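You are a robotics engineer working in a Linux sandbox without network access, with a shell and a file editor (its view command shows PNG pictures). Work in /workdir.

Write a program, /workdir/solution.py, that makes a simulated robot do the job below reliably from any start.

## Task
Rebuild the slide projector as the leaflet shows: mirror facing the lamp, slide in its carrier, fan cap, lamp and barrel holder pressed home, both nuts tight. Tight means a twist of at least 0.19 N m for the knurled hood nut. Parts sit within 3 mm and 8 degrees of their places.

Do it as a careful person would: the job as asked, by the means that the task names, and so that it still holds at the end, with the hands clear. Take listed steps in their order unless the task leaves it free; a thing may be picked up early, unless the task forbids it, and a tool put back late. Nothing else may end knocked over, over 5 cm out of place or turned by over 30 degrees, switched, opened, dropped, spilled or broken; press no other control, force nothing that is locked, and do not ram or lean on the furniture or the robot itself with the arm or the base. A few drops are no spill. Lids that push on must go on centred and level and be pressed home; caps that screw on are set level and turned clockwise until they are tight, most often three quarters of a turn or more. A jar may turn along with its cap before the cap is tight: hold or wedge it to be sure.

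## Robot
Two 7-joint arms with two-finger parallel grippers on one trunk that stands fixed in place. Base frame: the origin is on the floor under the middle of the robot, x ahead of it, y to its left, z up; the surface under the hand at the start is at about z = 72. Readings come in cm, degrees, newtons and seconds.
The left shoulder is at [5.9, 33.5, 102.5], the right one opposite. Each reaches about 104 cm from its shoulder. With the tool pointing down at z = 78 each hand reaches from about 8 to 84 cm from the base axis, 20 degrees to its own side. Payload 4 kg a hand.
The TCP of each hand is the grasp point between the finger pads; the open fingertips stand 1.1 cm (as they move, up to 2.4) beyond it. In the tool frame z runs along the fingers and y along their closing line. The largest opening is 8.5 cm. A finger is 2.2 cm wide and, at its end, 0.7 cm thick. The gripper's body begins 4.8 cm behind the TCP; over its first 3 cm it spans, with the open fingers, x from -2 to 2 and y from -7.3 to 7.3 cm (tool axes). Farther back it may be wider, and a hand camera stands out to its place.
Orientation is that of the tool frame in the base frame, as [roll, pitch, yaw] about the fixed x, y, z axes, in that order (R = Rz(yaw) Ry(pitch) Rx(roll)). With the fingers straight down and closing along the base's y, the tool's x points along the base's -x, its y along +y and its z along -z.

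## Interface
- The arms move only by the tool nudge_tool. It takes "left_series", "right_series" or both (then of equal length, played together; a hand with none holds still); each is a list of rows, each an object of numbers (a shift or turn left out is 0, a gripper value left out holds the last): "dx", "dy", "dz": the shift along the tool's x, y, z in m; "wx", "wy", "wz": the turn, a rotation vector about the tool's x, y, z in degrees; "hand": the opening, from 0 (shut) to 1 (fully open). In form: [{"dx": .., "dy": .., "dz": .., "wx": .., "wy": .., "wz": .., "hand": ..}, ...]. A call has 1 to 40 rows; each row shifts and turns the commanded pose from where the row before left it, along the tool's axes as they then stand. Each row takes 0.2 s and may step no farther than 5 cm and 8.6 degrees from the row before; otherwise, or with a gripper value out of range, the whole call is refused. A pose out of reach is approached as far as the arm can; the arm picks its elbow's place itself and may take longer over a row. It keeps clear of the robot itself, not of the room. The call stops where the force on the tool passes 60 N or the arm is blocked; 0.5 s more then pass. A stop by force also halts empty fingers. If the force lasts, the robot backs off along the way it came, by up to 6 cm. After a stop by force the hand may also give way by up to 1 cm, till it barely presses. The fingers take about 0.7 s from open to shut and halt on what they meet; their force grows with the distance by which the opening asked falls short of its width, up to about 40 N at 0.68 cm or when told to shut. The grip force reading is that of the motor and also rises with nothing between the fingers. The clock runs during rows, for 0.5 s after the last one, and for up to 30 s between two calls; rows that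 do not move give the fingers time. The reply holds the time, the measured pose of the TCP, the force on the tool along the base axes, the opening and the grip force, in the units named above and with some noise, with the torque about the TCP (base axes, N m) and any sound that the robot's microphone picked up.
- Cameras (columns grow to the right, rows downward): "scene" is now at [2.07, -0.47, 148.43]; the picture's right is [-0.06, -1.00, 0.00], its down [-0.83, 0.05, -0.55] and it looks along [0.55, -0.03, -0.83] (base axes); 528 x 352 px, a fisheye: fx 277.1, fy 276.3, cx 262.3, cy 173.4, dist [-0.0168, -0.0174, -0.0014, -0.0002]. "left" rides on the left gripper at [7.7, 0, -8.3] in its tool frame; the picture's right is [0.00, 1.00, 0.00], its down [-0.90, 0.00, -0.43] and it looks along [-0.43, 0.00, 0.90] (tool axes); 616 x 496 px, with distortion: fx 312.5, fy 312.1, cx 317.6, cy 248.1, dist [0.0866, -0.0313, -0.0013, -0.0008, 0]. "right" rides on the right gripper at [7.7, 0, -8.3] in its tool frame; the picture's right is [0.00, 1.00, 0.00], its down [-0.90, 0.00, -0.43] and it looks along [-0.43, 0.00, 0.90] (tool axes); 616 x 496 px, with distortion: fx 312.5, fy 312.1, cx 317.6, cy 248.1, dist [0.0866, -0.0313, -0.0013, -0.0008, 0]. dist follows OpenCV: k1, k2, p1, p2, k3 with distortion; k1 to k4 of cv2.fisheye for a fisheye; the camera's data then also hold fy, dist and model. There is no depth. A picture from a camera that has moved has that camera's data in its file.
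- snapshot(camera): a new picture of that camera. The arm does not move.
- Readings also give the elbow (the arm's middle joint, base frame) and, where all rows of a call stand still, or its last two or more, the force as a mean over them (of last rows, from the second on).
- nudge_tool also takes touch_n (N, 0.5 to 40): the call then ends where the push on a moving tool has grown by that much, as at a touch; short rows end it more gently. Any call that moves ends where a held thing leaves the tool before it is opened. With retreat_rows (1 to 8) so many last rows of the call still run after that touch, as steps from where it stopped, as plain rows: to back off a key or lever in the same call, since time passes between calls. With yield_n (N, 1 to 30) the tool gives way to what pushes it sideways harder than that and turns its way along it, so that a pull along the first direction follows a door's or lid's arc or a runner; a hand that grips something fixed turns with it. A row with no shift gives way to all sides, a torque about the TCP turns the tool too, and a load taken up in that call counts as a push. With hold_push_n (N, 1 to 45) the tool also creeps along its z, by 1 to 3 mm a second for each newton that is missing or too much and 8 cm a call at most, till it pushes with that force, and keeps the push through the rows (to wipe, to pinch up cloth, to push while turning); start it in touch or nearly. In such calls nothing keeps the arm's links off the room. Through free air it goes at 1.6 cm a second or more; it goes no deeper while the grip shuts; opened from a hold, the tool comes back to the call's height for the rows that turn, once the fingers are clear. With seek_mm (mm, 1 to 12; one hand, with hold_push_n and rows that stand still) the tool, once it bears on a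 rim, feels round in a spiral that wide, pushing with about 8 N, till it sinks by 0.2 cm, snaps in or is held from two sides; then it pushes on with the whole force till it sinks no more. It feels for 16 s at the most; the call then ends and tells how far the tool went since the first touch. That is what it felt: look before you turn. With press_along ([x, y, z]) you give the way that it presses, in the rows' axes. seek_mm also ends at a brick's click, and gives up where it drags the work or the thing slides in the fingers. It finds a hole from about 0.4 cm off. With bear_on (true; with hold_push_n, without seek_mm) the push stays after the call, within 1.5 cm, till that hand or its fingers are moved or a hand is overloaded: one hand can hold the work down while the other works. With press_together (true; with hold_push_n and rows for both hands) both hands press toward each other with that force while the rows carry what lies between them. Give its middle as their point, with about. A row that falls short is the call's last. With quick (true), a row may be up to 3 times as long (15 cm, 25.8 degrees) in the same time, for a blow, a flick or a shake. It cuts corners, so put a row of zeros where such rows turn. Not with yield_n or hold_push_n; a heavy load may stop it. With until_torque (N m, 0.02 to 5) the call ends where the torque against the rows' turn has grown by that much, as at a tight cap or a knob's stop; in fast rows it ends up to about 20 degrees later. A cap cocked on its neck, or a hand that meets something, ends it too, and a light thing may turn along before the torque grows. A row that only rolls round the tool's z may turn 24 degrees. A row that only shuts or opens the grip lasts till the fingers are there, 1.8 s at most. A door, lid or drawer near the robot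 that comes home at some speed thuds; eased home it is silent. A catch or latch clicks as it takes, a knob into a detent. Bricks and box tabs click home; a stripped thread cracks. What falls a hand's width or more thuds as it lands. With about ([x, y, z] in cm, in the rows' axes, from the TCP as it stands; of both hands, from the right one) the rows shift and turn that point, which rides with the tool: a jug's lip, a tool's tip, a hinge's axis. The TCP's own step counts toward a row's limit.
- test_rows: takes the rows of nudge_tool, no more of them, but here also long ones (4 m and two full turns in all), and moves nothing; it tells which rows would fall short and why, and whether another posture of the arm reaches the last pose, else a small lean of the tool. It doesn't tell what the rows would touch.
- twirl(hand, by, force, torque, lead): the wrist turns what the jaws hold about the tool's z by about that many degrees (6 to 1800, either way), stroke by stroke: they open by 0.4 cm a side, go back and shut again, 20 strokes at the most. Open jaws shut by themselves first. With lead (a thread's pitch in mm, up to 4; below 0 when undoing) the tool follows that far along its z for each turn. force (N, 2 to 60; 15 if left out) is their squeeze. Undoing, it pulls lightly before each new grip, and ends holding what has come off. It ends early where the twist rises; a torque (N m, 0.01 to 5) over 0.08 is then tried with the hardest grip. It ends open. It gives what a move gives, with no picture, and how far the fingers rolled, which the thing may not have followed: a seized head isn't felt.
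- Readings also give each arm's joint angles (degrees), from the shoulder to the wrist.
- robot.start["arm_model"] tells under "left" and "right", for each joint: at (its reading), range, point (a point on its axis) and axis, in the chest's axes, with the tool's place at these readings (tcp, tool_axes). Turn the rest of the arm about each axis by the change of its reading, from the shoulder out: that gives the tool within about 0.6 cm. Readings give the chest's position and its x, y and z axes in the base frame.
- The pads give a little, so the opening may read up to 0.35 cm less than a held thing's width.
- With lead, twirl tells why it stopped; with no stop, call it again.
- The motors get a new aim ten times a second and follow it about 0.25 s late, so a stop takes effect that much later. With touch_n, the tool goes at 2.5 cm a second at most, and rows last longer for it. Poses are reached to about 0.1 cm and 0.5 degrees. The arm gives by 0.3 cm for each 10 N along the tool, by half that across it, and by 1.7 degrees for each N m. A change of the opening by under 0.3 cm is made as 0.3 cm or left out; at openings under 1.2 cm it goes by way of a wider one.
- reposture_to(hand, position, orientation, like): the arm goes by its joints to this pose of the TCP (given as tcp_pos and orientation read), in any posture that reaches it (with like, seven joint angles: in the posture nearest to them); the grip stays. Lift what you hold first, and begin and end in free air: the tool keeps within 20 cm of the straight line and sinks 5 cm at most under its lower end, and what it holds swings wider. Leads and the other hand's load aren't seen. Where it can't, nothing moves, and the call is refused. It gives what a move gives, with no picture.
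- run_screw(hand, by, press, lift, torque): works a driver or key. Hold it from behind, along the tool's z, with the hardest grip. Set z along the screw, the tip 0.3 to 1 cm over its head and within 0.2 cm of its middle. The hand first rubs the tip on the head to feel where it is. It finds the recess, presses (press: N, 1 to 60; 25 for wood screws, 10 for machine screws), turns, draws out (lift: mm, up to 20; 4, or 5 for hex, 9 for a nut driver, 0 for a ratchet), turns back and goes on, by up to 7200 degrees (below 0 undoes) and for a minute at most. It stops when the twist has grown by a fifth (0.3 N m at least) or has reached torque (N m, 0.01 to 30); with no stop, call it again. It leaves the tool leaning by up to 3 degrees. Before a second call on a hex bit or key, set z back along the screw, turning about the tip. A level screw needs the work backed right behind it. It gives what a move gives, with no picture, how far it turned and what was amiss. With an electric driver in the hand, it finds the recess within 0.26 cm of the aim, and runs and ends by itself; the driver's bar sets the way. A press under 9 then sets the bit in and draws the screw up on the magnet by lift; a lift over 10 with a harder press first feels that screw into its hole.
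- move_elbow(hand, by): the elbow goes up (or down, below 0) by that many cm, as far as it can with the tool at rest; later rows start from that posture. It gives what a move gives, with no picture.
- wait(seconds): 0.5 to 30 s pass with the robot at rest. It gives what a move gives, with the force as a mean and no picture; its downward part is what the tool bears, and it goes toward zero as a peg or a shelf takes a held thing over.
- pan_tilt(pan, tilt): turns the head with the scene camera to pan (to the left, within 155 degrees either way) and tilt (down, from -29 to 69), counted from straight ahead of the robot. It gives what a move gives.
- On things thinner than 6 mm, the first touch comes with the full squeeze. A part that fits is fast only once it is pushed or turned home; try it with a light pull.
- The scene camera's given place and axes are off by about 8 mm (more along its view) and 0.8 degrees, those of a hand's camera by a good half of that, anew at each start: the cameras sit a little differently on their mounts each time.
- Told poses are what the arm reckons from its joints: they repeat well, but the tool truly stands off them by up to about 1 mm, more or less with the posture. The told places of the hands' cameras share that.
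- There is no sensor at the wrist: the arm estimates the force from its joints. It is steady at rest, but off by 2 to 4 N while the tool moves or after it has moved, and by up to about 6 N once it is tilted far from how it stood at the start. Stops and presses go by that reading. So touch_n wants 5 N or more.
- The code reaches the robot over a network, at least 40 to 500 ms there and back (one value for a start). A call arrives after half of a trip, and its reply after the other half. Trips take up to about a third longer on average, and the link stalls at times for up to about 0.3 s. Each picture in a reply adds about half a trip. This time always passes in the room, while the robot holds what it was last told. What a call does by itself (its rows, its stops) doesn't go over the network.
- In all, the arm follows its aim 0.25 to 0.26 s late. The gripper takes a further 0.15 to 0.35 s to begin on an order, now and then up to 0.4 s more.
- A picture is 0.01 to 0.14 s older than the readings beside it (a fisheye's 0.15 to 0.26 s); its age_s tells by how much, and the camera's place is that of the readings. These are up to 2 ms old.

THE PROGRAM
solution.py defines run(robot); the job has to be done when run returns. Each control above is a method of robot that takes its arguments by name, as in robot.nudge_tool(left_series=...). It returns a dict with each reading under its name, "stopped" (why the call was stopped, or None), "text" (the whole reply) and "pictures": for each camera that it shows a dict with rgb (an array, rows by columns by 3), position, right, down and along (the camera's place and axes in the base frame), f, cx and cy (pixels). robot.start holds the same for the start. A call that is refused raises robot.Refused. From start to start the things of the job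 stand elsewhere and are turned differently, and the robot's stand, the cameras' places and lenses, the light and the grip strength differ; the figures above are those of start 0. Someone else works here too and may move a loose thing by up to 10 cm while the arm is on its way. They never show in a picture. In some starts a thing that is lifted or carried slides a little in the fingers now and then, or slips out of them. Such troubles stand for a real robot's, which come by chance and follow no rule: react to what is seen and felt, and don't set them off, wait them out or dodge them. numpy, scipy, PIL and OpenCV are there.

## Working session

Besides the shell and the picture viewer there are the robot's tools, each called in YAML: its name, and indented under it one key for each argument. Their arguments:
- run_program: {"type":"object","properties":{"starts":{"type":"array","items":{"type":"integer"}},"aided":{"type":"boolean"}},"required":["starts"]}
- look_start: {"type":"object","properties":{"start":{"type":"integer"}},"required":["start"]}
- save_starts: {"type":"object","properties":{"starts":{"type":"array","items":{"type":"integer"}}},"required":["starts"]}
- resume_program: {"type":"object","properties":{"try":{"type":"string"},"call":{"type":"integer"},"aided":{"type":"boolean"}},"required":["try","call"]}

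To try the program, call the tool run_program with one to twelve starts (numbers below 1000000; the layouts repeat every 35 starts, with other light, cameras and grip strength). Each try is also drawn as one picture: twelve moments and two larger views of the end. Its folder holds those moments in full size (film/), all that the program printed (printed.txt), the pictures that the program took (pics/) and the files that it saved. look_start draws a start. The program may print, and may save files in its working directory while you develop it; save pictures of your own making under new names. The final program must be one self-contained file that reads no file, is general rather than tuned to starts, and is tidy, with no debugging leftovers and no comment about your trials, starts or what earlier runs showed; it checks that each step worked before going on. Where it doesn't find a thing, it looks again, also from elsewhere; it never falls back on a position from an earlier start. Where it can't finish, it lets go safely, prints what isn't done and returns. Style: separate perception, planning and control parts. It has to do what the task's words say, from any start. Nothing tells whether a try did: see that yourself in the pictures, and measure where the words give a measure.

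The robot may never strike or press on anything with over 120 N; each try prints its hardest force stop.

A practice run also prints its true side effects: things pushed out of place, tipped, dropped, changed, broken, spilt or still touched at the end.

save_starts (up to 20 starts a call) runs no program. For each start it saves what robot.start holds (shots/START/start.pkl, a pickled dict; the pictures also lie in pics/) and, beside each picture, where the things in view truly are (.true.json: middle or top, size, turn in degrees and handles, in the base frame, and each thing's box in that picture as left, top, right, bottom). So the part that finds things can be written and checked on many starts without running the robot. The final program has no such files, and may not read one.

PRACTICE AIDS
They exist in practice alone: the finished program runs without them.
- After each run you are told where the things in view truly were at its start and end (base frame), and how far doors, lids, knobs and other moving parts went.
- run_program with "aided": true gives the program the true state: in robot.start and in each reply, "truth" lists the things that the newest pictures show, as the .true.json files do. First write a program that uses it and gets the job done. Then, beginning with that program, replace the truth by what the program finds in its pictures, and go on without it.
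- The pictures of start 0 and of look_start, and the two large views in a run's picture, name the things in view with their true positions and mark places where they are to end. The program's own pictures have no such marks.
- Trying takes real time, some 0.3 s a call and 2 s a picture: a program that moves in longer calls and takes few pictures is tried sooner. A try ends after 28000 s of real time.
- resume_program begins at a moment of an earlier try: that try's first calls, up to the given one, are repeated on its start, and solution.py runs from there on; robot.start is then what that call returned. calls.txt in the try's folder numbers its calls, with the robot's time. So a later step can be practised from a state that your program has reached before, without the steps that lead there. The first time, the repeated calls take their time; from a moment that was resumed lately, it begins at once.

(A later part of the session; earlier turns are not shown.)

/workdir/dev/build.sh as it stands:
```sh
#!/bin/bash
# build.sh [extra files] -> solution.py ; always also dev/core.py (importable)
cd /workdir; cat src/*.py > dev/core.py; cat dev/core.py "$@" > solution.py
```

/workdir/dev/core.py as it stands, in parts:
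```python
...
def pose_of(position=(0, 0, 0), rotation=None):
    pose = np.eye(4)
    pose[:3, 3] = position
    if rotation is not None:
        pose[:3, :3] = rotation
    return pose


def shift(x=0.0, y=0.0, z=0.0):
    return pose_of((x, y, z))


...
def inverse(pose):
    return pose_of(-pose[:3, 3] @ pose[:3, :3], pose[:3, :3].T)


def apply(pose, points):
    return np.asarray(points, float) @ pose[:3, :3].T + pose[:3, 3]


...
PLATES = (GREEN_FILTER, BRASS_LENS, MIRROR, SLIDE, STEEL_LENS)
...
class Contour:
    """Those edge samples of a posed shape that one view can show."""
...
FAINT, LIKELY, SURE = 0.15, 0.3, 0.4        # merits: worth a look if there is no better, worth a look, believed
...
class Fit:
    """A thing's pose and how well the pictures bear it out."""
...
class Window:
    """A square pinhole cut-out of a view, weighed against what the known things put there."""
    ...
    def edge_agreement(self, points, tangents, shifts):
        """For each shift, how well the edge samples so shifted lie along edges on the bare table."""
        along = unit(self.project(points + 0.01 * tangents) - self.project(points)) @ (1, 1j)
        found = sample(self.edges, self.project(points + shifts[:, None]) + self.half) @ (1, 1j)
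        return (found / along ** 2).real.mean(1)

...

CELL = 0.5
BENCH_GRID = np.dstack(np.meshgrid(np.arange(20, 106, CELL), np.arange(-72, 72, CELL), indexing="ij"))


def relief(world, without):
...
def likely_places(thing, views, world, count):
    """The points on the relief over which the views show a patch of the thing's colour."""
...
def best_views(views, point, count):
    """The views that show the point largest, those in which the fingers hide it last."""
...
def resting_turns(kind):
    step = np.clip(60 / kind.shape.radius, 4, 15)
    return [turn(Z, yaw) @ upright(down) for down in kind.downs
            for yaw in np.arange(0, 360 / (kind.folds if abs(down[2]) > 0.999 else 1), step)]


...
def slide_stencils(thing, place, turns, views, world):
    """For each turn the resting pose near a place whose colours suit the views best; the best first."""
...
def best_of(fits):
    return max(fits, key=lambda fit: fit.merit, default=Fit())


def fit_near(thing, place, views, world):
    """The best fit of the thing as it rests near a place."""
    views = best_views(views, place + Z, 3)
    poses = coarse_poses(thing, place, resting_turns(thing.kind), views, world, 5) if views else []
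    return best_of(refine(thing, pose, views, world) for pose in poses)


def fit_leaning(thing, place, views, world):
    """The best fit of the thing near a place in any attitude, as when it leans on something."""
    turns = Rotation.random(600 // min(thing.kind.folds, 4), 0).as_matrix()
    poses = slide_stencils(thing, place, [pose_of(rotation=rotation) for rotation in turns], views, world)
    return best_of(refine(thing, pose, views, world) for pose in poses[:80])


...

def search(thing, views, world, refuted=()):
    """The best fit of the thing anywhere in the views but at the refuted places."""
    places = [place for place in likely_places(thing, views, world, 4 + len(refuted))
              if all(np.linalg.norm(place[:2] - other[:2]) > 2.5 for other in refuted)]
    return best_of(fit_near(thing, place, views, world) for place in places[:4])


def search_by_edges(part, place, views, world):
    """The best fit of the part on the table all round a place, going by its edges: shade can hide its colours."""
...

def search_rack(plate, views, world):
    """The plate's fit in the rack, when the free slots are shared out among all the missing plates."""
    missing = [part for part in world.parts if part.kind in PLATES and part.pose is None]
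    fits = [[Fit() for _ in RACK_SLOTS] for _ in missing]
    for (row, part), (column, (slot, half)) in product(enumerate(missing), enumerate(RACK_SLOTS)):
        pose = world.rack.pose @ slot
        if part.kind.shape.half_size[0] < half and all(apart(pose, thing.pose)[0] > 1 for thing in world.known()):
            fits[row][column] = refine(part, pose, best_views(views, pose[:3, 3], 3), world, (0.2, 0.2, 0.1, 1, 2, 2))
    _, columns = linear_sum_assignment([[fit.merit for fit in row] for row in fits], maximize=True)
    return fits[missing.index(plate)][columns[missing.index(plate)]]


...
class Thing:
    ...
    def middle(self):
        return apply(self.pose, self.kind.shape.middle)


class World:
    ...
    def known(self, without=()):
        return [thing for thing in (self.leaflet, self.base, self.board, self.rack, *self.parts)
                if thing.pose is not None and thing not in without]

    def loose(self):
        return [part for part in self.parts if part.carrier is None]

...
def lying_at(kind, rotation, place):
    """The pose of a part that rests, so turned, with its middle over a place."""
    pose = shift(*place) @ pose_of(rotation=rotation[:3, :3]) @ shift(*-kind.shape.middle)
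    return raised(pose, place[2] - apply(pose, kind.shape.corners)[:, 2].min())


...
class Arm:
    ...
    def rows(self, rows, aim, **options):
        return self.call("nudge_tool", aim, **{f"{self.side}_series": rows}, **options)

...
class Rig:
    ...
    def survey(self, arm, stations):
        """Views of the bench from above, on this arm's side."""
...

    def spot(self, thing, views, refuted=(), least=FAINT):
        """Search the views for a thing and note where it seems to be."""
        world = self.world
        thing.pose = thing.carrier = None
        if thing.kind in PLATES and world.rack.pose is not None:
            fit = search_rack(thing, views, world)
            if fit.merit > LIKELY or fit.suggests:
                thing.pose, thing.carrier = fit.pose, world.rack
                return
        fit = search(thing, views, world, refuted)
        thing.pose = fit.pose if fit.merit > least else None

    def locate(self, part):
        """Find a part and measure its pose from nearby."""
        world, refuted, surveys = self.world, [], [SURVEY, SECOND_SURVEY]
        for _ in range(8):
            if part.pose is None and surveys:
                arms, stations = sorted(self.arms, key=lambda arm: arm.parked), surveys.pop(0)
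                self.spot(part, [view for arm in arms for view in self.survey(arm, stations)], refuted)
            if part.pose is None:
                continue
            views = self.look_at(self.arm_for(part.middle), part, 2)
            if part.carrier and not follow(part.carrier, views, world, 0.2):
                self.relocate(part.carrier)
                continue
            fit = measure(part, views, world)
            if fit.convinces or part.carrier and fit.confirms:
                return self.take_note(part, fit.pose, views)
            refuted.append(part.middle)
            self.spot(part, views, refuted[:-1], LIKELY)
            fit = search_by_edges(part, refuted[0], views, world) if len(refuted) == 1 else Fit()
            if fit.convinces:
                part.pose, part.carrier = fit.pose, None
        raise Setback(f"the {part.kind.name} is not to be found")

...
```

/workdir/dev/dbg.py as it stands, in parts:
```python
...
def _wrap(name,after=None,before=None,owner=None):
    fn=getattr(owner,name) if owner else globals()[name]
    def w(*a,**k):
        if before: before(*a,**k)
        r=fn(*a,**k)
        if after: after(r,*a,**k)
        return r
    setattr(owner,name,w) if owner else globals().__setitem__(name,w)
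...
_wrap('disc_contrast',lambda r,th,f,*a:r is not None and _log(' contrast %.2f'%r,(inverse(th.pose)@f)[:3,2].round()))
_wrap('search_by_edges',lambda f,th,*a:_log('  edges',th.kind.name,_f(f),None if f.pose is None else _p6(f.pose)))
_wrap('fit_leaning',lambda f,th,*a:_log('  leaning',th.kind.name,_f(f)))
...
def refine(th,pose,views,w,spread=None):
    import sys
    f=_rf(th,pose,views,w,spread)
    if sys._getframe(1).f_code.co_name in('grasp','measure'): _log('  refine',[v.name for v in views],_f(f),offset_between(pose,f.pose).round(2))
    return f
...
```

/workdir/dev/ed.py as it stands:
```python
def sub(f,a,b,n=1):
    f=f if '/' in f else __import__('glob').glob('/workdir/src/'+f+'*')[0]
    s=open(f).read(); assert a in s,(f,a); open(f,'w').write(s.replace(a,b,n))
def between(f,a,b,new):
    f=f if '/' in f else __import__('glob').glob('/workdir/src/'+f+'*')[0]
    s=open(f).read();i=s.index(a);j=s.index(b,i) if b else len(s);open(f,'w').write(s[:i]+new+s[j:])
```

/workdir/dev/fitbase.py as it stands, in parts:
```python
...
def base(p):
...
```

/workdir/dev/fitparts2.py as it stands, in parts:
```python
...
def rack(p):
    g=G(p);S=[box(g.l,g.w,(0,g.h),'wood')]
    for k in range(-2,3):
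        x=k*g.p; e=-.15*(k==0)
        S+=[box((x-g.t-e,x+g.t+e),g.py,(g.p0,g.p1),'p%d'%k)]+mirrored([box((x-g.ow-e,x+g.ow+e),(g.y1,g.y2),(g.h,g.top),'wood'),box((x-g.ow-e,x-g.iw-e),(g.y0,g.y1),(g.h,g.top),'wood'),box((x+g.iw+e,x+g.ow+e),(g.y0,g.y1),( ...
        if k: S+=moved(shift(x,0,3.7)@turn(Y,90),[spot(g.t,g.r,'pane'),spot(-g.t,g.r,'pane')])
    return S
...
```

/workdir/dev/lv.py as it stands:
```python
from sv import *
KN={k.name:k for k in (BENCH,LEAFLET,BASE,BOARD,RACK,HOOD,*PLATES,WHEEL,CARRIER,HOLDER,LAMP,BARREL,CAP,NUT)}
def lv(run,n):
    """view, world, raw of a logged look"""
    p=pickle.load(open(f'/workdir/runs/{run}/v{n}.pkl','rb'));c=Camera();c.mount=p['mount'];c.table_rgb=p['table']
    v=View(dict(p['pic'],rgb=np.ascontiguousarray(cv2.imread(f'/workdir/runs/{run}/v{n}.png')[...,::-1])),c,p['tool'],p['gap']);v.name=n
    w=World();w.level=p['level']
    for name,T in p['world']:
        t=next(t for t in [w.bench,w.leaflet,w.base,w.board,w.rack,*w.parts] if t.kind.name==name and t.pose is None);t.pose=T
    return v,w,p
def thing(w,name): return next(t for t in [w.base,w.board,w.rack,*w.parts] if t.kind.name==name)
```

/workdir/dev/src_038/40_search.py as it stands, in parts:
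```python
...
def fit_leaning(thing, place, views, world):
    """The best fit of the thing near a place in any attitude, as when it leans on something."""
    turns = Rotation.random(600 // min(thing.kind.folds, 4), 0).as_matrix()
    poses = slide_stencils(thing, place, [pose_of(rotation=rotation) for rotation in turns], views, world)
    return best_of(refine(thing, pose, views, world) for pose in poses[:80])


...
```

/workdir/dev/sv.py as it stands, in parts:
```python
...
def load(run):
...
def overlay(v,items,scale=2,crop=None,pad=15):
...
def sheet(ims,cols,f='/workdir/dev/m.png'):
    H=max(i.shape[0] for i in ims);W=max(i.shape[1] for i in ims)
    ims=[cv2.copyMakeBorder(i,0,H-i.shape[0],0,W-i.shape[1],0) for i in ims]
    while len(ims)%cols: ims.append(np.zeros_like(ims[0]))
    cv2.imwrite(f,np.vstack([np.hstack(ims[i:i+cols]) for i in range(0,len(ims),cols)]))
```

```bash
cd /workdir/dev && cat > e6.py <<'E'
from ed import *
between('40','def search(thing','def search_rack','''def fit_by_edges(part, place, views, world):
    """The best fit of the part on the table all round a place, going by its edges: shade can hide its colours."""
    place, shape = np.r_[place[:2], world.level], part.kind.shape
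    views = best_views(views, place, 3)
    shifts = np.array([(x, y, 0) for x, y in product(np.arange(-TILE / 2, TILE / 2, CELL), repeat=2)])
    windows = [Window(view, world, [part, *world.loose()], place, 0.9, 280) for view in views]
    found = []
    for rotation in resting_turns(part.kind):
        pose, scores = lying_at(part.kind, rotation, place), np.zeros(len(shifts))
        for window, contour in zip(windows, [Contour(view, shape, pose, []) for view in views]):
            some = slice(None, None, len(contour.points) // 40 + 1)
            if len(contour.points) > 3:
                scores += window.edge_agreement(apply(pose, contour.points[some]),
                                                contour.tangents[some] @ pose[:3, :3].T, shifts)
        found.append((scores.max(), shift(*shifts[scores.argmax()]) @ pose))
    return best_of(refine(part, pose, views, world) for _, pose in sorted(found, key=lambda entry: -entry[0])[:30])


def search(thing, views, world, refuted=(), tiles=()):
    """The best fit of the thing anywhere in the views but at the refuted places.

    If tiles of the table are given, a part that is not plain to see is also sought there by its edges,
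    and then in any attitude.
    """
    def is_new(point):
        return all(np.linalg.norm(point[:2] - other[:2]) > 2.5 for other in refuted)

    places = list(filter(is_new, likely_places(thing, views, world, 4 + len(refuted))))[:4]
    best = best_of(fit_near(thing, place, views, world) for place in places)
    if best.convinces or not tiles or thing not in world.parts:
        return best
    fits = chain((fit_by_edges(thing, tile, views, world) for tile in tiles),
                 (fit_leaning(thing, place, views, world) for place in places))
    return next((fit for fit in fits if fit.convinces and is_new(fit.pose[:3, 3])), best)


''')
sub('40','''CELL = 0.5
''','''CELL, TILE = 0.5, 22
''')
sub('40','''indexing="ij"))
''','''indexing="ij"))
BENCH_TILES = list(product((60, 60 - TILE, 60 + TILE), np.multiply(TILE, (0, 1, -1, 2, -2))))
''')
sub('40','''    turns = Rotation.random(600 // min(thing.kind.folds, 4), 0).as_matrix()
    poses = slide_stencils(thing, place, [pose_of(rotation=rotation) for rotation in turns], views, world)
''','''    views = best_views(views, place + Z, 3)
    turns = [pose_of(rotation=matrix) for matrix in Rotation.random(600 // min(thing.kind.folds, 4), 0).as_matrix()]
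    poses = slide_stencils(thing, place, turns, views, world) if views else []
''')
sub('75','''    def spot(self, thing, views, refuted=(), least=FAINT):''','''    def spot(self, thing, views, refuted=(), tiles=(), least=FAINT):''')
sub('75','''        fit = search(thing, views, world, refuted)
        thing.pose = fit.pose if fit.merit > least else None''','''        fit = search(thing, views, world, refuted, tiles)
        thing.pose = fit.pose if fit.merit > least or fit.convinces else None''')
sub('75','''self.survey(arm, stations)], refuted)''','''self.survey(arm, stations)], refuted, BENCH_TILES)''')
sub('75','''            self.spot(part, views, refuted[:-1], LIKELY)
            fit = search_by_edges(part, refuted[0], views, world) if len(refuted) == 1 else Fit()
            if fit.convinces:
                part.pose, part.carrier = fit.pose, None
''','''            self.spot(part, views, refuted[:-1], refuted[-1:], LIKELY)
''')
sub('/workdir/dev/dbg.py',"_wrap('search_by_edges'","_wrap('fit_by_edges'")
E
python3 e6.py && cd .. && awk 'length>120{print FILENAME": "FNR}' src/*.py; dev/build.sh dev/dbg.py && cat dev/x3.py && cd dev && cat > t34.py <<'E'
from lv import *
def f_(f): return 'sup %.2f seen %d col %.2f ft %.1f m %.2f conv %s'%(f.support,f.seen,f.colours,f.footing,f.merit,f.convinces)
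def test(run,a,b,name):
    ns=sorted(n for n in (int(f.split('/v')[-1][:-4]) for f in glob.glob(f'/workdir/runs/{run}/v*.pkl')) if a<n<=b)
    V=[lv(run,n)[0] for n in ns];w=lv(run,ns[-1])[1];t=thing(w,name);t.pose=None
    for q in w.parts:
        if q.pose is not None and (abs(apply(inverse(w.base.pose),q.middle)[:2])<(15,5.6)).all(): q.carrier=w.base
        if q.pose is not None and q.kind in PLATES and (abs(apply(inverse(w.rack.pose),q.middle)[:2])<(8,3)).all(): q.carrier=w.rack
    t0=time.time();f=search(t,V,w,(),BENCH_TILES)
    print(run,ns,f_(f),None if f.pose is None else apply(f.pose,t.kind.shape.middle).round(1),'%.0fs'%(time.time()-t0),flush=True)
test('038_start28',189,214,'lamp');test('038_start28',214,251,'lamp');test('038_start4',243,268,'mirror');test('038_start4',293,319,'mirror');test('038_start7',191,216,'lamp');test('038_start7',216,253,'lamp')
E
python3 t34.py
```

```text
# ---- experiment: let go of parts over or near the base, to try the recovery
_insert=insert;_dropped=set()
def insert(rig,arm,goal,step):
    w=rig.world;rng=np.random.default_rng(int(abs(w.base.pose[:2,3]).sum()*1000)+STEPS.index(step))
    if step not in _dropped and step.kind is not HOOD and rng.random()<0.5:
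        _dropped.add(step);tool=shift(*rng.uniform(-8,8,2))@goal@inverse(arm.hold);ob=Obstacles(w)
        h=next((h for h in np.arange(4,20,0.5) if ob.clearance(arm.body,raised(tool,h),2.5)>=2.5),20)
        rig.travel(arm,raised(tool,h))
        _log('MISCHIEF drop',step.kind.name,apply(inverse(w.base.pose)@arm.pose@arm.hold,step.kind.shape.middle).round(1))
        arm.set_gap(arm.width+1.5);arm.rows([{}]*5,arm.aim);check_grip(arm)
    _insert(rig,arm,goal,step)
038_start28 [192, 195, 198, 201, 205, 208, 211, 214] sup 0.00 seen 0 col 0.00 ft 1.0 m 0.00 conv False None 52s
038_start28 [217, 220, 223, 226, 229, 232, 236, 239, 242, 245, 248, 251] sup 0.70 seen 849 col 0.44 ft 1.0 m 0.61 conv True [55.6 -4.9 77.2] 60s
038_start4 [246, 249, 252, 255, 259, 262, 265, 268] sup 0.71 seen 442 col -0.09 ft 1.0 m 0.26 conv True [42.1  9.8 74.6] 19s
038_start4 [297, 300, 303, 306, 310, 313, 316, 319] sup 0.53 seen 648 col 0.49 ft 0.9 m 0.41 conv True [ 61.3 -35.8  74. ] 17s
038_start7 [194, 197, 200, 203, 207, 210, 213, 216] sup 0.00 seen 0 col 0.00 ft 1.0 m 0.00 conv False None 59s
038_start7 [219, 222, 225, 228, 231, 234, 238, 241, 244, 247, 250, 253] sup 0.00 seen 0 col 0.00 ft 1.0 m 0.00 conv False None 61s
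```

```bash
cd /workdir/dev && cat > t31.py <<'E'
from lv import *
ims=[]
for n in (274,277):
    try: v,w,p=lv('038_start4',n)
    except Exception as e: print(e);continue
    ims.append(overlay(v,[(t.kind.shape,t.pose) for t in w.known() if t.kind.name!='mirror'],scale=1))
    print([(t.kind.name,t.middle.round(1)) for t in w.known()])
sheet(ims,2)
E
sed -n 280,299p ../runs/038_start4/log.txt | cut -c1-150; python3 t31.py
```

```text
[269 533]     r nudge_ 1  d [0. 0. 0.] miss [-0.01  0.01  0.   -0.    0.   -0.2 ] F [ 1.9  0.  -1.5] gap 8.5 
[270 537]     r repost 0  d [ 17.42 -23.27 -15.07] miss [-0.    0.   -0.    0.2   0.1  -0.11] F [-0.1  0.4  0.1] gap 8.5 
[273 539]     r nudge_ 3  d [-0.03 -0.02  8.06] miss [-0.03 -0.02  0.06 -0.   -0.1   0.01] F [-0.1 -1.4 -1.3] gap 8.5 
[274 549]     r repost 0  d [ 0.03  2.03 -0.08] miss [ 0.01  0.02 -0.02 -0.   -0.1  -0.18] F [-0.3 -0.8 -1.4] gap 8.5 
[275 550]     r nudge_ 3  d [ 0.02 -0.01 -8.22] miss [ 0.03  0.01  0.03 -0.   -0.1  -0.18] F [-1.1  0.   0.9] gap 8.5 
[277 551]   refine [272, 277] sup 0.25 seen 888 col -0.49 ft 0.9 m 0.00 [ 0.22 -0.04  0.15  4.39 -4.52 -0.63]
[277 551]   near sup 0.27 seen 833 col 0.53 ft 1.0 m 0.26 [ 58.75 -36.6   74.27   2.43  -2.14 -96.21]
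[277 551]   leaning mirror sup 0.49 seen 1006 col 0.51 ft 1.0 m 0.46
[277 551]  contrast 0.31 [-1.  0.  0.]
[277 551]  REVERSED
[277 551]   refine [272, 277] sup 0.69 seen 1437 col 0.35 ft 1.0 m 0.57 [ 0.04  0.02 -0.01  0.38 -0.68 -0.12]
[277 551]   near sup 0.70 seen 1406 col 0.35 ft 1.0 m 0.57 [ 59.67 -31.17  72.08  -0.1   -0.5  152.08]
[277 551]  located mirror [ 59.15 -36.37  75.38  42.76  17.9   91.01] off goal [ -0.36 -49.36  -3.08] 174.7 
[277 551]  plan False ('right', np.float64(12.5), np.float64(5.0), 'lean 43 cam -0.3 hd 118', 'lean 45 cam -0.7 hd -45')
[277 551]  - grasp
[278 562]     r nudge_ 1  d [-0.03  0.03  4.05] miss [-0.03  0.03  0.05 -0.   -0.1   0.02] F [-0.5  0.2 -1.4] gap 8.5 
[279 565]     r repost 0  d [-4.31 -1.89 -0.02] miss [ 0.04 -0.    0.03  0.06  0.16 -0.19] F [ 3.1 -1.7 -2.1] gap 8.5 
[280 566]     r nudge_ 2  d [ 5.91 -0.21 -4.52] miss [-0.05 -0.01  0.03  0.11  0.29 -0.32] F [ 0.8  0.4 -0.8] gap 8.5 
[282 567]   refine [282] sup 0.21 seen 797 col 0.09 ft 1.0 m 0.11 [ 0.03 -0.06 -0.01 -0.19 -0.28 -3.87]
[282 567] !! SETBACK the mirror is no longer where it was
[Errno 2] No such file or directory: '/workdir/runs/038_start4/v274.pkl'
[('leaflet', array([93.7,  4. , 85.2])), ('projector base', array([59.4,  6.8, 78.1])), ('parts board', array([ 66.1, -19.2,  73.3])), ('lens rack', array([49.7, 35.5, 73.2])), ('hood', array([74.3, 30.3, 77. ])), ('green heat filter', array([52.7, 40.8, 75.7])), ('brass-framed lens', array([46.6, 30.1, 75.7])), ('mirror', array([ 58.8, -35.5,  74.9])), ('slide', array([49.7, 35.5, 75.7])), ('steel-framed lens', array([48.1, 32.8, 75.7])), ('fan wheel', array([59.5, 16.8, 77.3])), ('slide carrier', array([ 59.6, -31.2,  74.3])), ('barrel holder', array([ 77.7, -17.5,  73.5])), ('lamp', array([59.5, 10.2, 78.6])),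 ('lens barrel', array([74.4,  6.9, 74.1])), ('fan cap', array([59.5, 16.8, 79.2])), ('hood nut', array([ 56.2, -25. ,  73.6])), ('hood nut', array([ 58. , -12.5,  73.7]))]
```

View /workdir/dev/m.png

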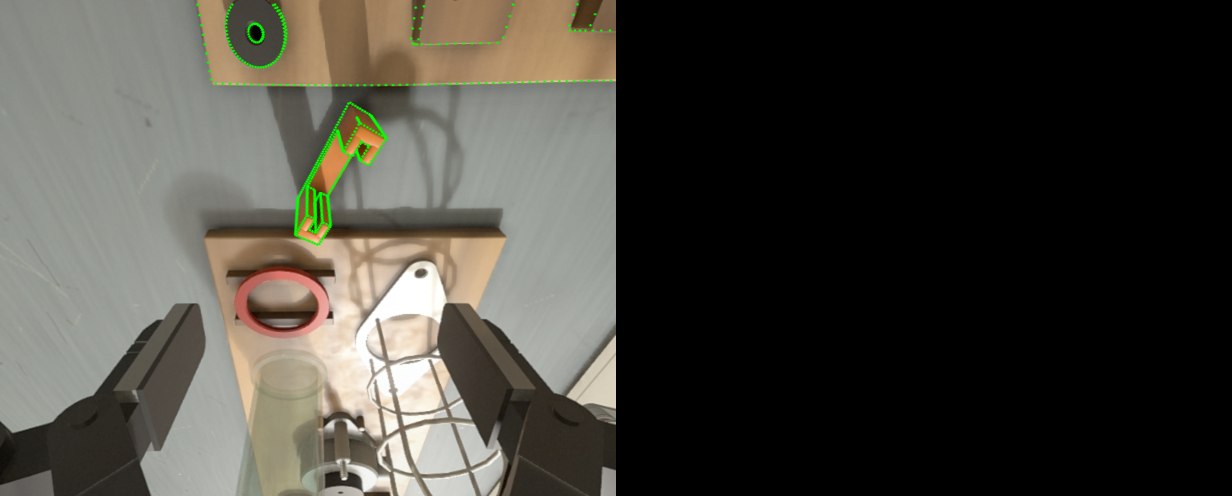

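```bash
cd /workdir && grep -h "leaning" runs/0{2[6-9],3}*/log.txt /dev/null | awk '$NF>0.33' | wc -l; grep "leaning" runs/0{2[6-9],3}*/log.txt | awk '$NF>0.33' | sed 's/runs\///;s/\/log.txt//' | cut -c1-120; grep -n "BENCH" src/*.py | head -20; sed -n '/^BENCH\b/,/^BASE/p' src/20_shapes.py
```

```text
50
027_start26:[477 1192]   leaning hood nut sup 0.71 seen 485 col 0.38 ft 1.0 m 0.56
027_start31:[465 1026]   leaning hood nut sup 0.44 seen 422 col 0.56 ft 1.0 m 0.40
027_start31:[473 1044]   leaning hood nut sup 0.37 seen 455 col 0.55 ft 1.0 m 0.34
029_start142:[578 1565]   leaning lens barrel sup 0.42 seen 1019 col 0.49 ft 1.0 m 0.39
030_start153:[783 1598]   leaning hood nut sup 0.77 seen 411 col 0.30 ft 1.0 m 0.54
033_start10:[112 287]   leaning hood nut sup 0.84 seen 405 col 0.52 ft 1.0 m 0.75
035_start13:[116 269]   leaning fan cap sup 0.66 seen 332 col 0.89 ft 1.0 m 0.61
035_start31:[74 167]   leaning fan wheel sup 0.52 seen 765 col 0.46 ft 0.8 m 0.38
035_start31:[80 184]   leaning fan wheel sup 0.65 seen 2017 col 0.49 ft 1.0 m 0.62
035_start31:[246 505]   leaning lamp sup 0.74 seen 849 col 0.54 ft 1.0 m 0.71
035_start9:[77 178]   leaning fan wheel sup 0.68 seen 2173 col 0.46 ft 1.0 m 0.64
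035_start9:[302 656]   leaning mirror sup 0.67 seen 793 col 0.18 ft 1.0 m 0.42
036_start165:[134 274]   leaning lens barrel sup 0.69 seen 1185 col 0.34 ft 1.0 m 0.56
036_start166:[475 1150]   leaning hood nut sup 0.78 seen 484 col 0.41 ft 1.0 m 0.63
036_start167:[447 1023]   leaning lens barrel sup 0.74 seen 1067 col 0.38 ft 1.0 m 0.62
037_start1:[405 819]   leaning steel-framed lens sup 0.44 seen 1141 col 0.42 ft 1.0 m 0.38
037_start1:[500 970]   leaning steel-framed lens sup 0.67 seen 1337 col 0.39 ft 1.0 m 0.57
037_start2:[255 443]   leaning fan cap sup 0.65 seen 234 col 0.31 ft 1.0 m 0.42
037_start2:[262 495]   leaning fan cap sup 0.66 seen 210 col 0.22 ft 1.0 m 0.37
037_start2:[276 549]   leaning fan cap sup 0.64 seen 302 col 0.23 ft 1.0 m 0.39
037_start2:[284 565]   leaning fan cap sup 0.64 seen 301 col 0.23 ft 1.0 m 0.39
037_start24:[194 405]   leaning lens barrel sup 0.79 seen 1026 col 0.21 ft 1.0 m 0.53
037_start31:[190 379]   leaning fan cap sup 0.48 seen 298 col 0.74 ft 0.9 m 0.41
037_start7:[533 1128]   leaning steel-framed lens sup 0.45 seen 946 col 0.61 ft 0.9 m 0.44
037_start7:[587 1274]   leaning steel-framed lens sup 0.39 seen 853 col 0.73 ft 1.0 m 0.40
037_start7:[680 1487]   leaning steel-framed lens sup 0.45 seen 939 col 0.35 ft 1.0 m 0.36
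037_start7:[686 1524]   leaning steel-framed lens sup 0.42 seen 961 col 0.65 ft 1.0 m 0.43
037_start7:[713 1607]   leaning steel-framed lens sup 0.38 seen 1195 col 0.51 ft 1.0 m 0.36
037_start7:[751 1709]   leaning steel-framed lens sup 0.46 seen 947 col 0.61 ft 1.0 m 0.47
037_start7:[772 1798]   leaning steel-framed lens sup 0.47 seen 874 col 0.90 ft 1.0 m 0.49
037_start7:[785 1840]   leaning steel-framed lens sup 0.45 seen 1024 col 0.79 ft 0.9 m 0.40
037_start7:[799 1899]   leaning steel-framed lens sup 0.57 seen 765 col 0.80 ft 0.9 m 0.54
037_start7:[1062 2410]   leaning steel-framed lens sup 0.51 seen 495 col 0.72 ft 0.9 m 0.47
037_start7:[1077 2455]   leaning steel-framed lens sup 0.49 seen 899 col 0.66 ft 1.0 m 0.50
037_start7:[1100 2516]   leaning steel-framed lens sup 0.60 seen 578 col 0.82 ft 0.8 m 0.51
037_start7:[1185 2738]   leaning steel-framed lens sup 0.50 seen 945 col 0.70 ft 1.0 m 0.51
037_start7:[1237 2887]   leaning steel-framed lens sup 0.46 seen 1025 col 0.79 ft 1.0 m 0.47
037_start7:[1252 2934]   leaning steel-framed lens sup 0.51 seen 856 col 0.68 ft 0.8 m 0.40
037_start7:[1266 2977]   leaning steel-framed lens sup 0.47 seen 943 col 0.81 ft 1.0 m 0.48
037_start7:[1302 3100]   leaning steel-framed lens sup 0.59 seen 560 col 0.80 ft 0.8 m 0.44
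038_start12:[162 360]   leaning lamp sup 0.70 seen 723 col 0.55 ft 1.0 m 0.68
038_start16:[444 898]   leaning brass-framed lens sup 0.86 seen 1216 col 0.53 ft 1.0 m 0.85
038_start16:[457 933]   leaning brass-framed lens sup 0.81 seen 1135 col 0.50 ft 1.0 m 0.77
038_start16:[470 971]   leaning brass-framed lens sup 0.84 seen 1164 col 0.57 ft 1.0 m 0.85
038_start16:[944 1774]   leaning steel-framed lens sup 0.85 seen 970 col 0.00 ft 1.0 m 0.40
038_start4:[277 551]   leaning mirror sup 0.49 seen 1006 col 0.51 ft 1.0 m 0.46
038_start4:[397 764]   leaning mirror sup 0.43 seen 665 col 0.52 ft 1.0 m 0.40
038_start4:[555 1045]   leaning mirror sup 0.52 seen 1011 col 0.56 ft 1.0 m 0.50
038_start4:[675 1268]   leaning mirror sup 0.51 seen 1005 col 0.50 ft 1.0 m 0.48
038_start4:[724 1374]   leaning mirror sup 0.38 seen 754 col 0.75 ft 1.0 m 0.39
src/20_shapes.py:222:BENCH = Kind("bench", Shape(bench_solids(), 0.8))
src/40_search.py:8:BENCH_GRID = np.dstack(np.meshgrid(np.arange(20, 106, CELL), np.arange(-72, 72, CELL), indexing="ij"))
src/40_search.py:9:BENCH_TILES = list(product((60, 60 - TILE, 60 + TILE), np.multiply(TILE, (0, 1, -1, 2, -2))))
src/40_search.py:14:    heights = np.full(BENCH_GRID.shape[:2], world.level, np.float32)
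src/40_search.py:17:        cells = np.round((points[:, :2] - BENCH_GRID[0, 0]) / CELL).astype(int)
src/40_search.py:26:    ground = np.dstack([BENCH_GRID, relief(world, [thing])])
src/45_world.py:27:        self.bench, self.leaflet, self.base, self.board, self.rack = map(Thing, (BENCH, LEAFLET, BASE, BOARD, RACK))
src/55_ways.py:17:            clouds.append(apply(self.bench, BENCH.shape.outline[0]))
src/55_ways.py:25:            least = min(least, BENCH.shape.distance(apply(inverse(self.bench), corners)).min())
src/60_grasps.py:127:    ground = np.dstack([BENCH_GRID, np.full(BENCH_GRID.shape[:2], world.level + 0.5)])
src/60_grasps.py:128:    to_kits = BENCH.shape.distance(apply(inverse(world.bench.pose), ground.reshape(-1, 3)))
src/60_grasps.py:132:    appeal = np.minimum(room, 5 + room / 2) - 0.15 * np.linalg.norm(BENCH_GRID - (52, 0), axis=2) - 20 * (room < 5)
src/60_grasps.py:135:        places.append(np.r_[BENCH_GRID.reshape(-1, 2)[appeal.argmax()], world.level])
src/60_grasps.py:136:        appeal[np.linalg.norm(BENCH_GRID - places[-1][:2], axis=2) < 18] = -np.inf
src/75_rig.py:119:                self.spot(part, [view for arm in arms for view in self.survey(arm, stations)], refuted, BENCH_TILES)
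BENCH = Kind("bench", Shape(bench_solids(), 0.8))

WHEEL = Kind("fan wheel", Shape(wheel_solids(), 0.15), "red", downs=(-Z, tilted(146), Z), folds=8, rolls=True,
             pinches=(Pinch(Y, 1.6, on_axis(2.0, 2.4)), Pinch(Y, 4.76, on_axis(0.6, 0, 0.2), cost=3)),
             tips=(tilted(30), tilted(58)))
CAP = Kind("fan cap", Shape([lathe([(0, 0.8), (1.1, 0.8), (1.18, 0.7)], "white"), disc(0, 0.3)], 0.1), "white",
           downs=(-Z, Z, X), folds=ROUND, rolls=True,
           pinches=(Pinch(Y, 1.6, on_axis(0.85, 0.6, 0.3, 0, 1.15)), Pinch(Z, 1.18, on_axis(0.59), cost=4)))
LAMP = Kind("lamp", Shape(lamp_solids(), 0.15), "blue",
            downs=tuple(turn(Z, a)[:3, 0] for a in (0, 45, 90, 135)), folds=2, rolls=True,
            pinches=(*[Pinch(turn(Z, a)[:3, 1], 2.3, on_axis(3.2, 2.4), cost=0.004 * min(a, 180 - a))
                       for a in range(0, 180, 10)],
                     *[Pinch(turn(Z, a)[:3, 1], 2.3, on_axis(1.6, 4.0, 0.6), cost=MAKESHIFT)
                       for a in range(0, 180, 15)],
                     Pinch(Z, 6.6, on_axis(2.3), cost=6)))
LAMP_BODY, LAMP_PINS = Shape(LAMP.shape.solids[:3], 0.3), Shape(LAMP.shape.solids[3:], 0.06)
MIRROR = plate("mirror", "black", round_panes(0.3))
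BRASS_LENS = plate("brass-framed lens", "brass", round_panes(0.3, -0.3))
GREEN_FILTER = plate("green heat filter", "green", round_panes(0.3, -0.3))
STEEL_LENS = plate("steel-framed lens", "steel", round_panes(0.3, -0.3))
SLIDE = plate("slide", "white", [box(0.16, 1.75, 1.2, "picture")], 0.3)
PLATES = (GREEN_FILTER, BRASS_LENS, MIRROR, SLIDE, STEEL_LENS)
HOOD = Kind("hood", Shape(hood_solids(), 0.3), "teal", downs=(-Z, Y, -Y),
            pinches=(Pinch(X, 5.6, ((0.76, 0, 9.2),)), Pinch(Y, 3.95, ((0.3, 0, 9.2),), cost=2)))
NUT = Kind("hood nut", Shape(nut_solids(), 0.1), "black", downs=(-Z, Z, X, tilted(48.7)), folds=ROUND, rolls=True,
           pinches=(Pinch(Y, 2.4, on_axis(1.2, 0.9, 0.6)), Pinch(Z, 1.46, on_axis(0.73), cost=4)))
CARRIER = Kind("slide carrier", Shape(carrier_solids(), 0.15), "orange", downs=(-Z, X, Z, Y), folds=2,
               pinches=(Pinch(Y, 6.36, on_axis(3.5, 2.6, 1.0) + ((0.3, 0, 3.5), (-0.3, 0, 3.5))),
                        Pinch(X, 1.4, ((0, 2.7, 3.6), (0, -2.7, 3.6), (0, 0, 0.5)), cost=4),
                        Pinch(Z, 0.84, on_axis(0.42), cost=3), Pinch(-Z, 0.84, on_axis(0.42), cost=3)))
BARREL = Kind("lens barrel", Shape(barrel_solids(), 0.2), "black", downs=(tilted(85), -Z, Z), folds=ROUND, rolls=True,
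              pinches=(Pinch(Y, 3.95, on_axis(2.9, 2.0)), Pinch(Y, 4.78, on_axis(5.3), cost=3),
                       Pinch(Z, 6.1, on_axis(3.05), cost=8)))
HOLDER = Kind("barrel holder", Shape(holder_solids(), 0.15), "brass", downs=(X, -Z, Z, Y), folds=2,
              pinches=(Pinch(Y, 6.36, on_axis(3.2, 2.2, 1.2)), Pinch(X, 1.34, on_axis(4.15, 3.9), cost=1),
                       Pinch(Z, 0.71, on_axis(3.93), cost=3), Pinch(-Z, 0.71, on_axis(3.93), cost=3),
                       Pinch(Y, 0.77, ((0, 2.8, 2), (0, -2.8, 2)), cost=4)))
```

```bash
cd /workdir && python3 - <<'E'
import json,glob,collections
c=collections.Counter();rows=[]
for s in range(35):
    names={}
    for f in glob.glob(f'shots/{s}/pics/*.true.json'):
        d=json.load(open(f))
        L=d if isinstance(d,list) else d.get('things',d.get('truth'))
        for t in L: names[(t['name'],tuple(round(x) for x in t.get('centre',t.get('top',[0,0,0]))))]=t
    own=('projector','lens','fan','lamp m','lamp h','colour slide','knurled','slide carrier','barrel holder','green heat')
    for (n,p),t in names.items():
        if not any(o in n for o in own): c[n]+=1; rows.append((s,n,p))
print(c)
for s in range(35):
    r=[(n,p) for a,n,p in rows if a==s]
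    if r: print(s,len(r),r[:3])
E
```

```text
Counter({'lock lever': 18, 'post cap': 4, 'lock cover screw': 3})
2 1 [('lock lever', (54, 37, 74))]
4 1 [('lock lever', (54, 52, 74))]
5 2 [('post cap', (54, 42, 74)), ('lock cover screw', (60, 41, 74))]
7 2 [('lock lever', (49, 52, 74)), ('post cap', (54, 52, 74))]
10 1 [('lock lever', (54, 47, 74))]
13 1 [('lock lever', (54, 47, 74))]
15 2 [('lock lever', (49, 42, 74)), ('post cap', (54, 42, 74))]
16 1 [('lock lever', (49, 32, 74))]
17 1 [('lock lever', (49, 42, 74))]
19 1 [('lock lever', (54, 37, 74))]
21 1 [('lock lever', (49, 52, 74))]
23 1 [('lock lever', (49, 52, 74))]
24 1 [('lock lever', (49, 42, 74))]
26 1 [('lock lever', (54, 47, 74))]
27 2 [('lock cover screw', (60, 51, 74)), ('lock cover screw', (60, 46, 74))]
29 1 [('lock lever', (49, 32, 74))]
30 1 [('lock lever', (49, 42, 74))]
31 1 [('lock lever', (54, 47, 74))]
32 2 [('lock lever', (54, 42, 74)), ('post cap', (60, 42, 74))]
34 1 [('lock lever', (49, 32, 74))]
```

```bash
cd /workdir && sed -n '/^def bench_solids/,/^$/p' src/20_shapes.py; grep -n "FAINT, LIKELY" -B2 -A2 src/30_edges.py
```

```text
def bench_solids():
    """The wall, the other kits with their leaflets and the floor before the table, in the frame of the base."""
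    leaflet = [(24.3, 0), (39.4, 26.3), (44.5, 0)]
    return ([prism(xs, leaflet, "white") for xs in ((-95, -52), (51.3, 95))]
            + [box(95, (45, 55), (0, 60), "white"), box(95, (-90, -34), (0, 0.4), "black"),
               box((-61, -41.5), (-8.4, 8.4), (0, 1.2), "wood"), box((-61, -42.3), (-7.5, 7.5), (1.2, 4.2), "steel"),
               box((-65, -43), (11.8, 15.8), (0, 3.2), "red"), box((-95, -63), (-9, 21), (0, 10), "green"),
               box((42.8, 95), (-8.6, 11.7), (0, 1.05), "wood"), box((44.2, 52), (-8, 10.5), (1.05, 4), "red"),
               box((47.5, 95), (-8, 14), (4, 16), "steel")])

146-
147-
148:FAINT, LIKELY, SURE = 0.15, 0.3, 0.4        # merits: worth a look if there is no better, worth a look, believed
149-
150-
```

```bash
cd /workdir/dev && cat > e6.py <<'E'
from ed import *
sub('40','''    """The best fit of the thing near a place in any attitude, as when it leans on something."""''','''    """The best fit of the thing near a place in any attitude; among so many, only one with clear edges counts."""''')
sub('40','''    return best_of(refine(thing, pose, views, world) for pose in poses[:80])''','''    fits = [refine(thing, pose, views, world) for pose in poses[:80]]
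    return best_of(fit for fit in fits if fit.support > 0.6)''')
E
python3 e6.py && cd .. && awk 'length>120{print FILENAME": "FNR}' src/*.py; dev/build.sh dev/dbg.py dev/x3.py && cd dev && python3 t34.py; sed -n '/^def fit_leaning/,/^def follow/p' ../src/40_search.py
```

```text
038_start28 [192, 195, 198, 201, 205, 208, 211, 214] sup 0.00 seen 0 col 0.00 ft 1.0 m 0.00 conv False None 56s
038_start28 [217, 220, 223, 226, 229, 232, 236, 239, 242, 245, 248, 251] sup 0.70 seen 849 col 0.44 ft 1.0 m 0.61 conv True [55.6 -4.9 77.2] 64s
038_start4 [246, 249, 252, 255, 259, 262, 265, 268] sup 0.71 seen 442 col -0.09 ft 1.0 m 0.26 conv True [42.1  9.8 74.6] 19s
038_start4 [297, 300, 303, 306, 310, 313, 316, 319] sup 0.53 seen 648 col 0.49 ft 0.9 m 0.41 conv True [ 61.3 -35.8  74. ] 16s
038_start7 [194, 197, 200, 203, 207, 210, 213, 216] sup 0.00 seen 0 col 0.00 ft 1.0 m 0.00 conv False None 53s
038_start7 [219, 222, 225, 228, 231, 234, 238, 241, 244, 247, 250, 253] sup 0.00 seen 0 col 0.00 ft 1.0 m 0.00 conv False None 54s
def fit_leaning(thing, place, views, world):
    """The best fit of the thing near a place in any attitude; among so many, only one with clear edges counts."""
    views = best_views(views, place + Z, 3)
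    turns = [pose_of(rotation=matrix) for matrix in Rotation.random(600 // min(thing.kind.folds, 4), 0).as_matrix()]
    poses = slide_stencils(thing, place, turns, views, world) if views else []
    fits = [refine(thing, pose, views, world) for pose in poses[:80]]
    return best_of(fit for fit in fits if fit.support > 0.6)


def measure(thing, views, world):
    """The best fit of a thing in close views of the place where it is believed to be."""
    if thing.carrier is not None:
        return best_of(refine(thing, shift(z=proud) @ thing.pose, views, world) for proud in (0, 0.35, 0.8))
    foot = np.r_[thing.middle[:2], apply(thing.pose, thing.kind.shape.corners)[:, 2].min()]
    fit = best_of([refine(thing, thing.pose, views, world), fit_near(thing, foot, views, world)])
    if thing in world.parts and not fit.convinces and (fit.colours > 0 or foot[2] > world.level + 2):
        foot[:2] = apply(fit.pose, thing.kind.shape.middle)[:2]
        fit = best_of([fit, fit_leaning(thing, foot, views, world)])
    return fit


def follow(fixture, views, world, play):
```

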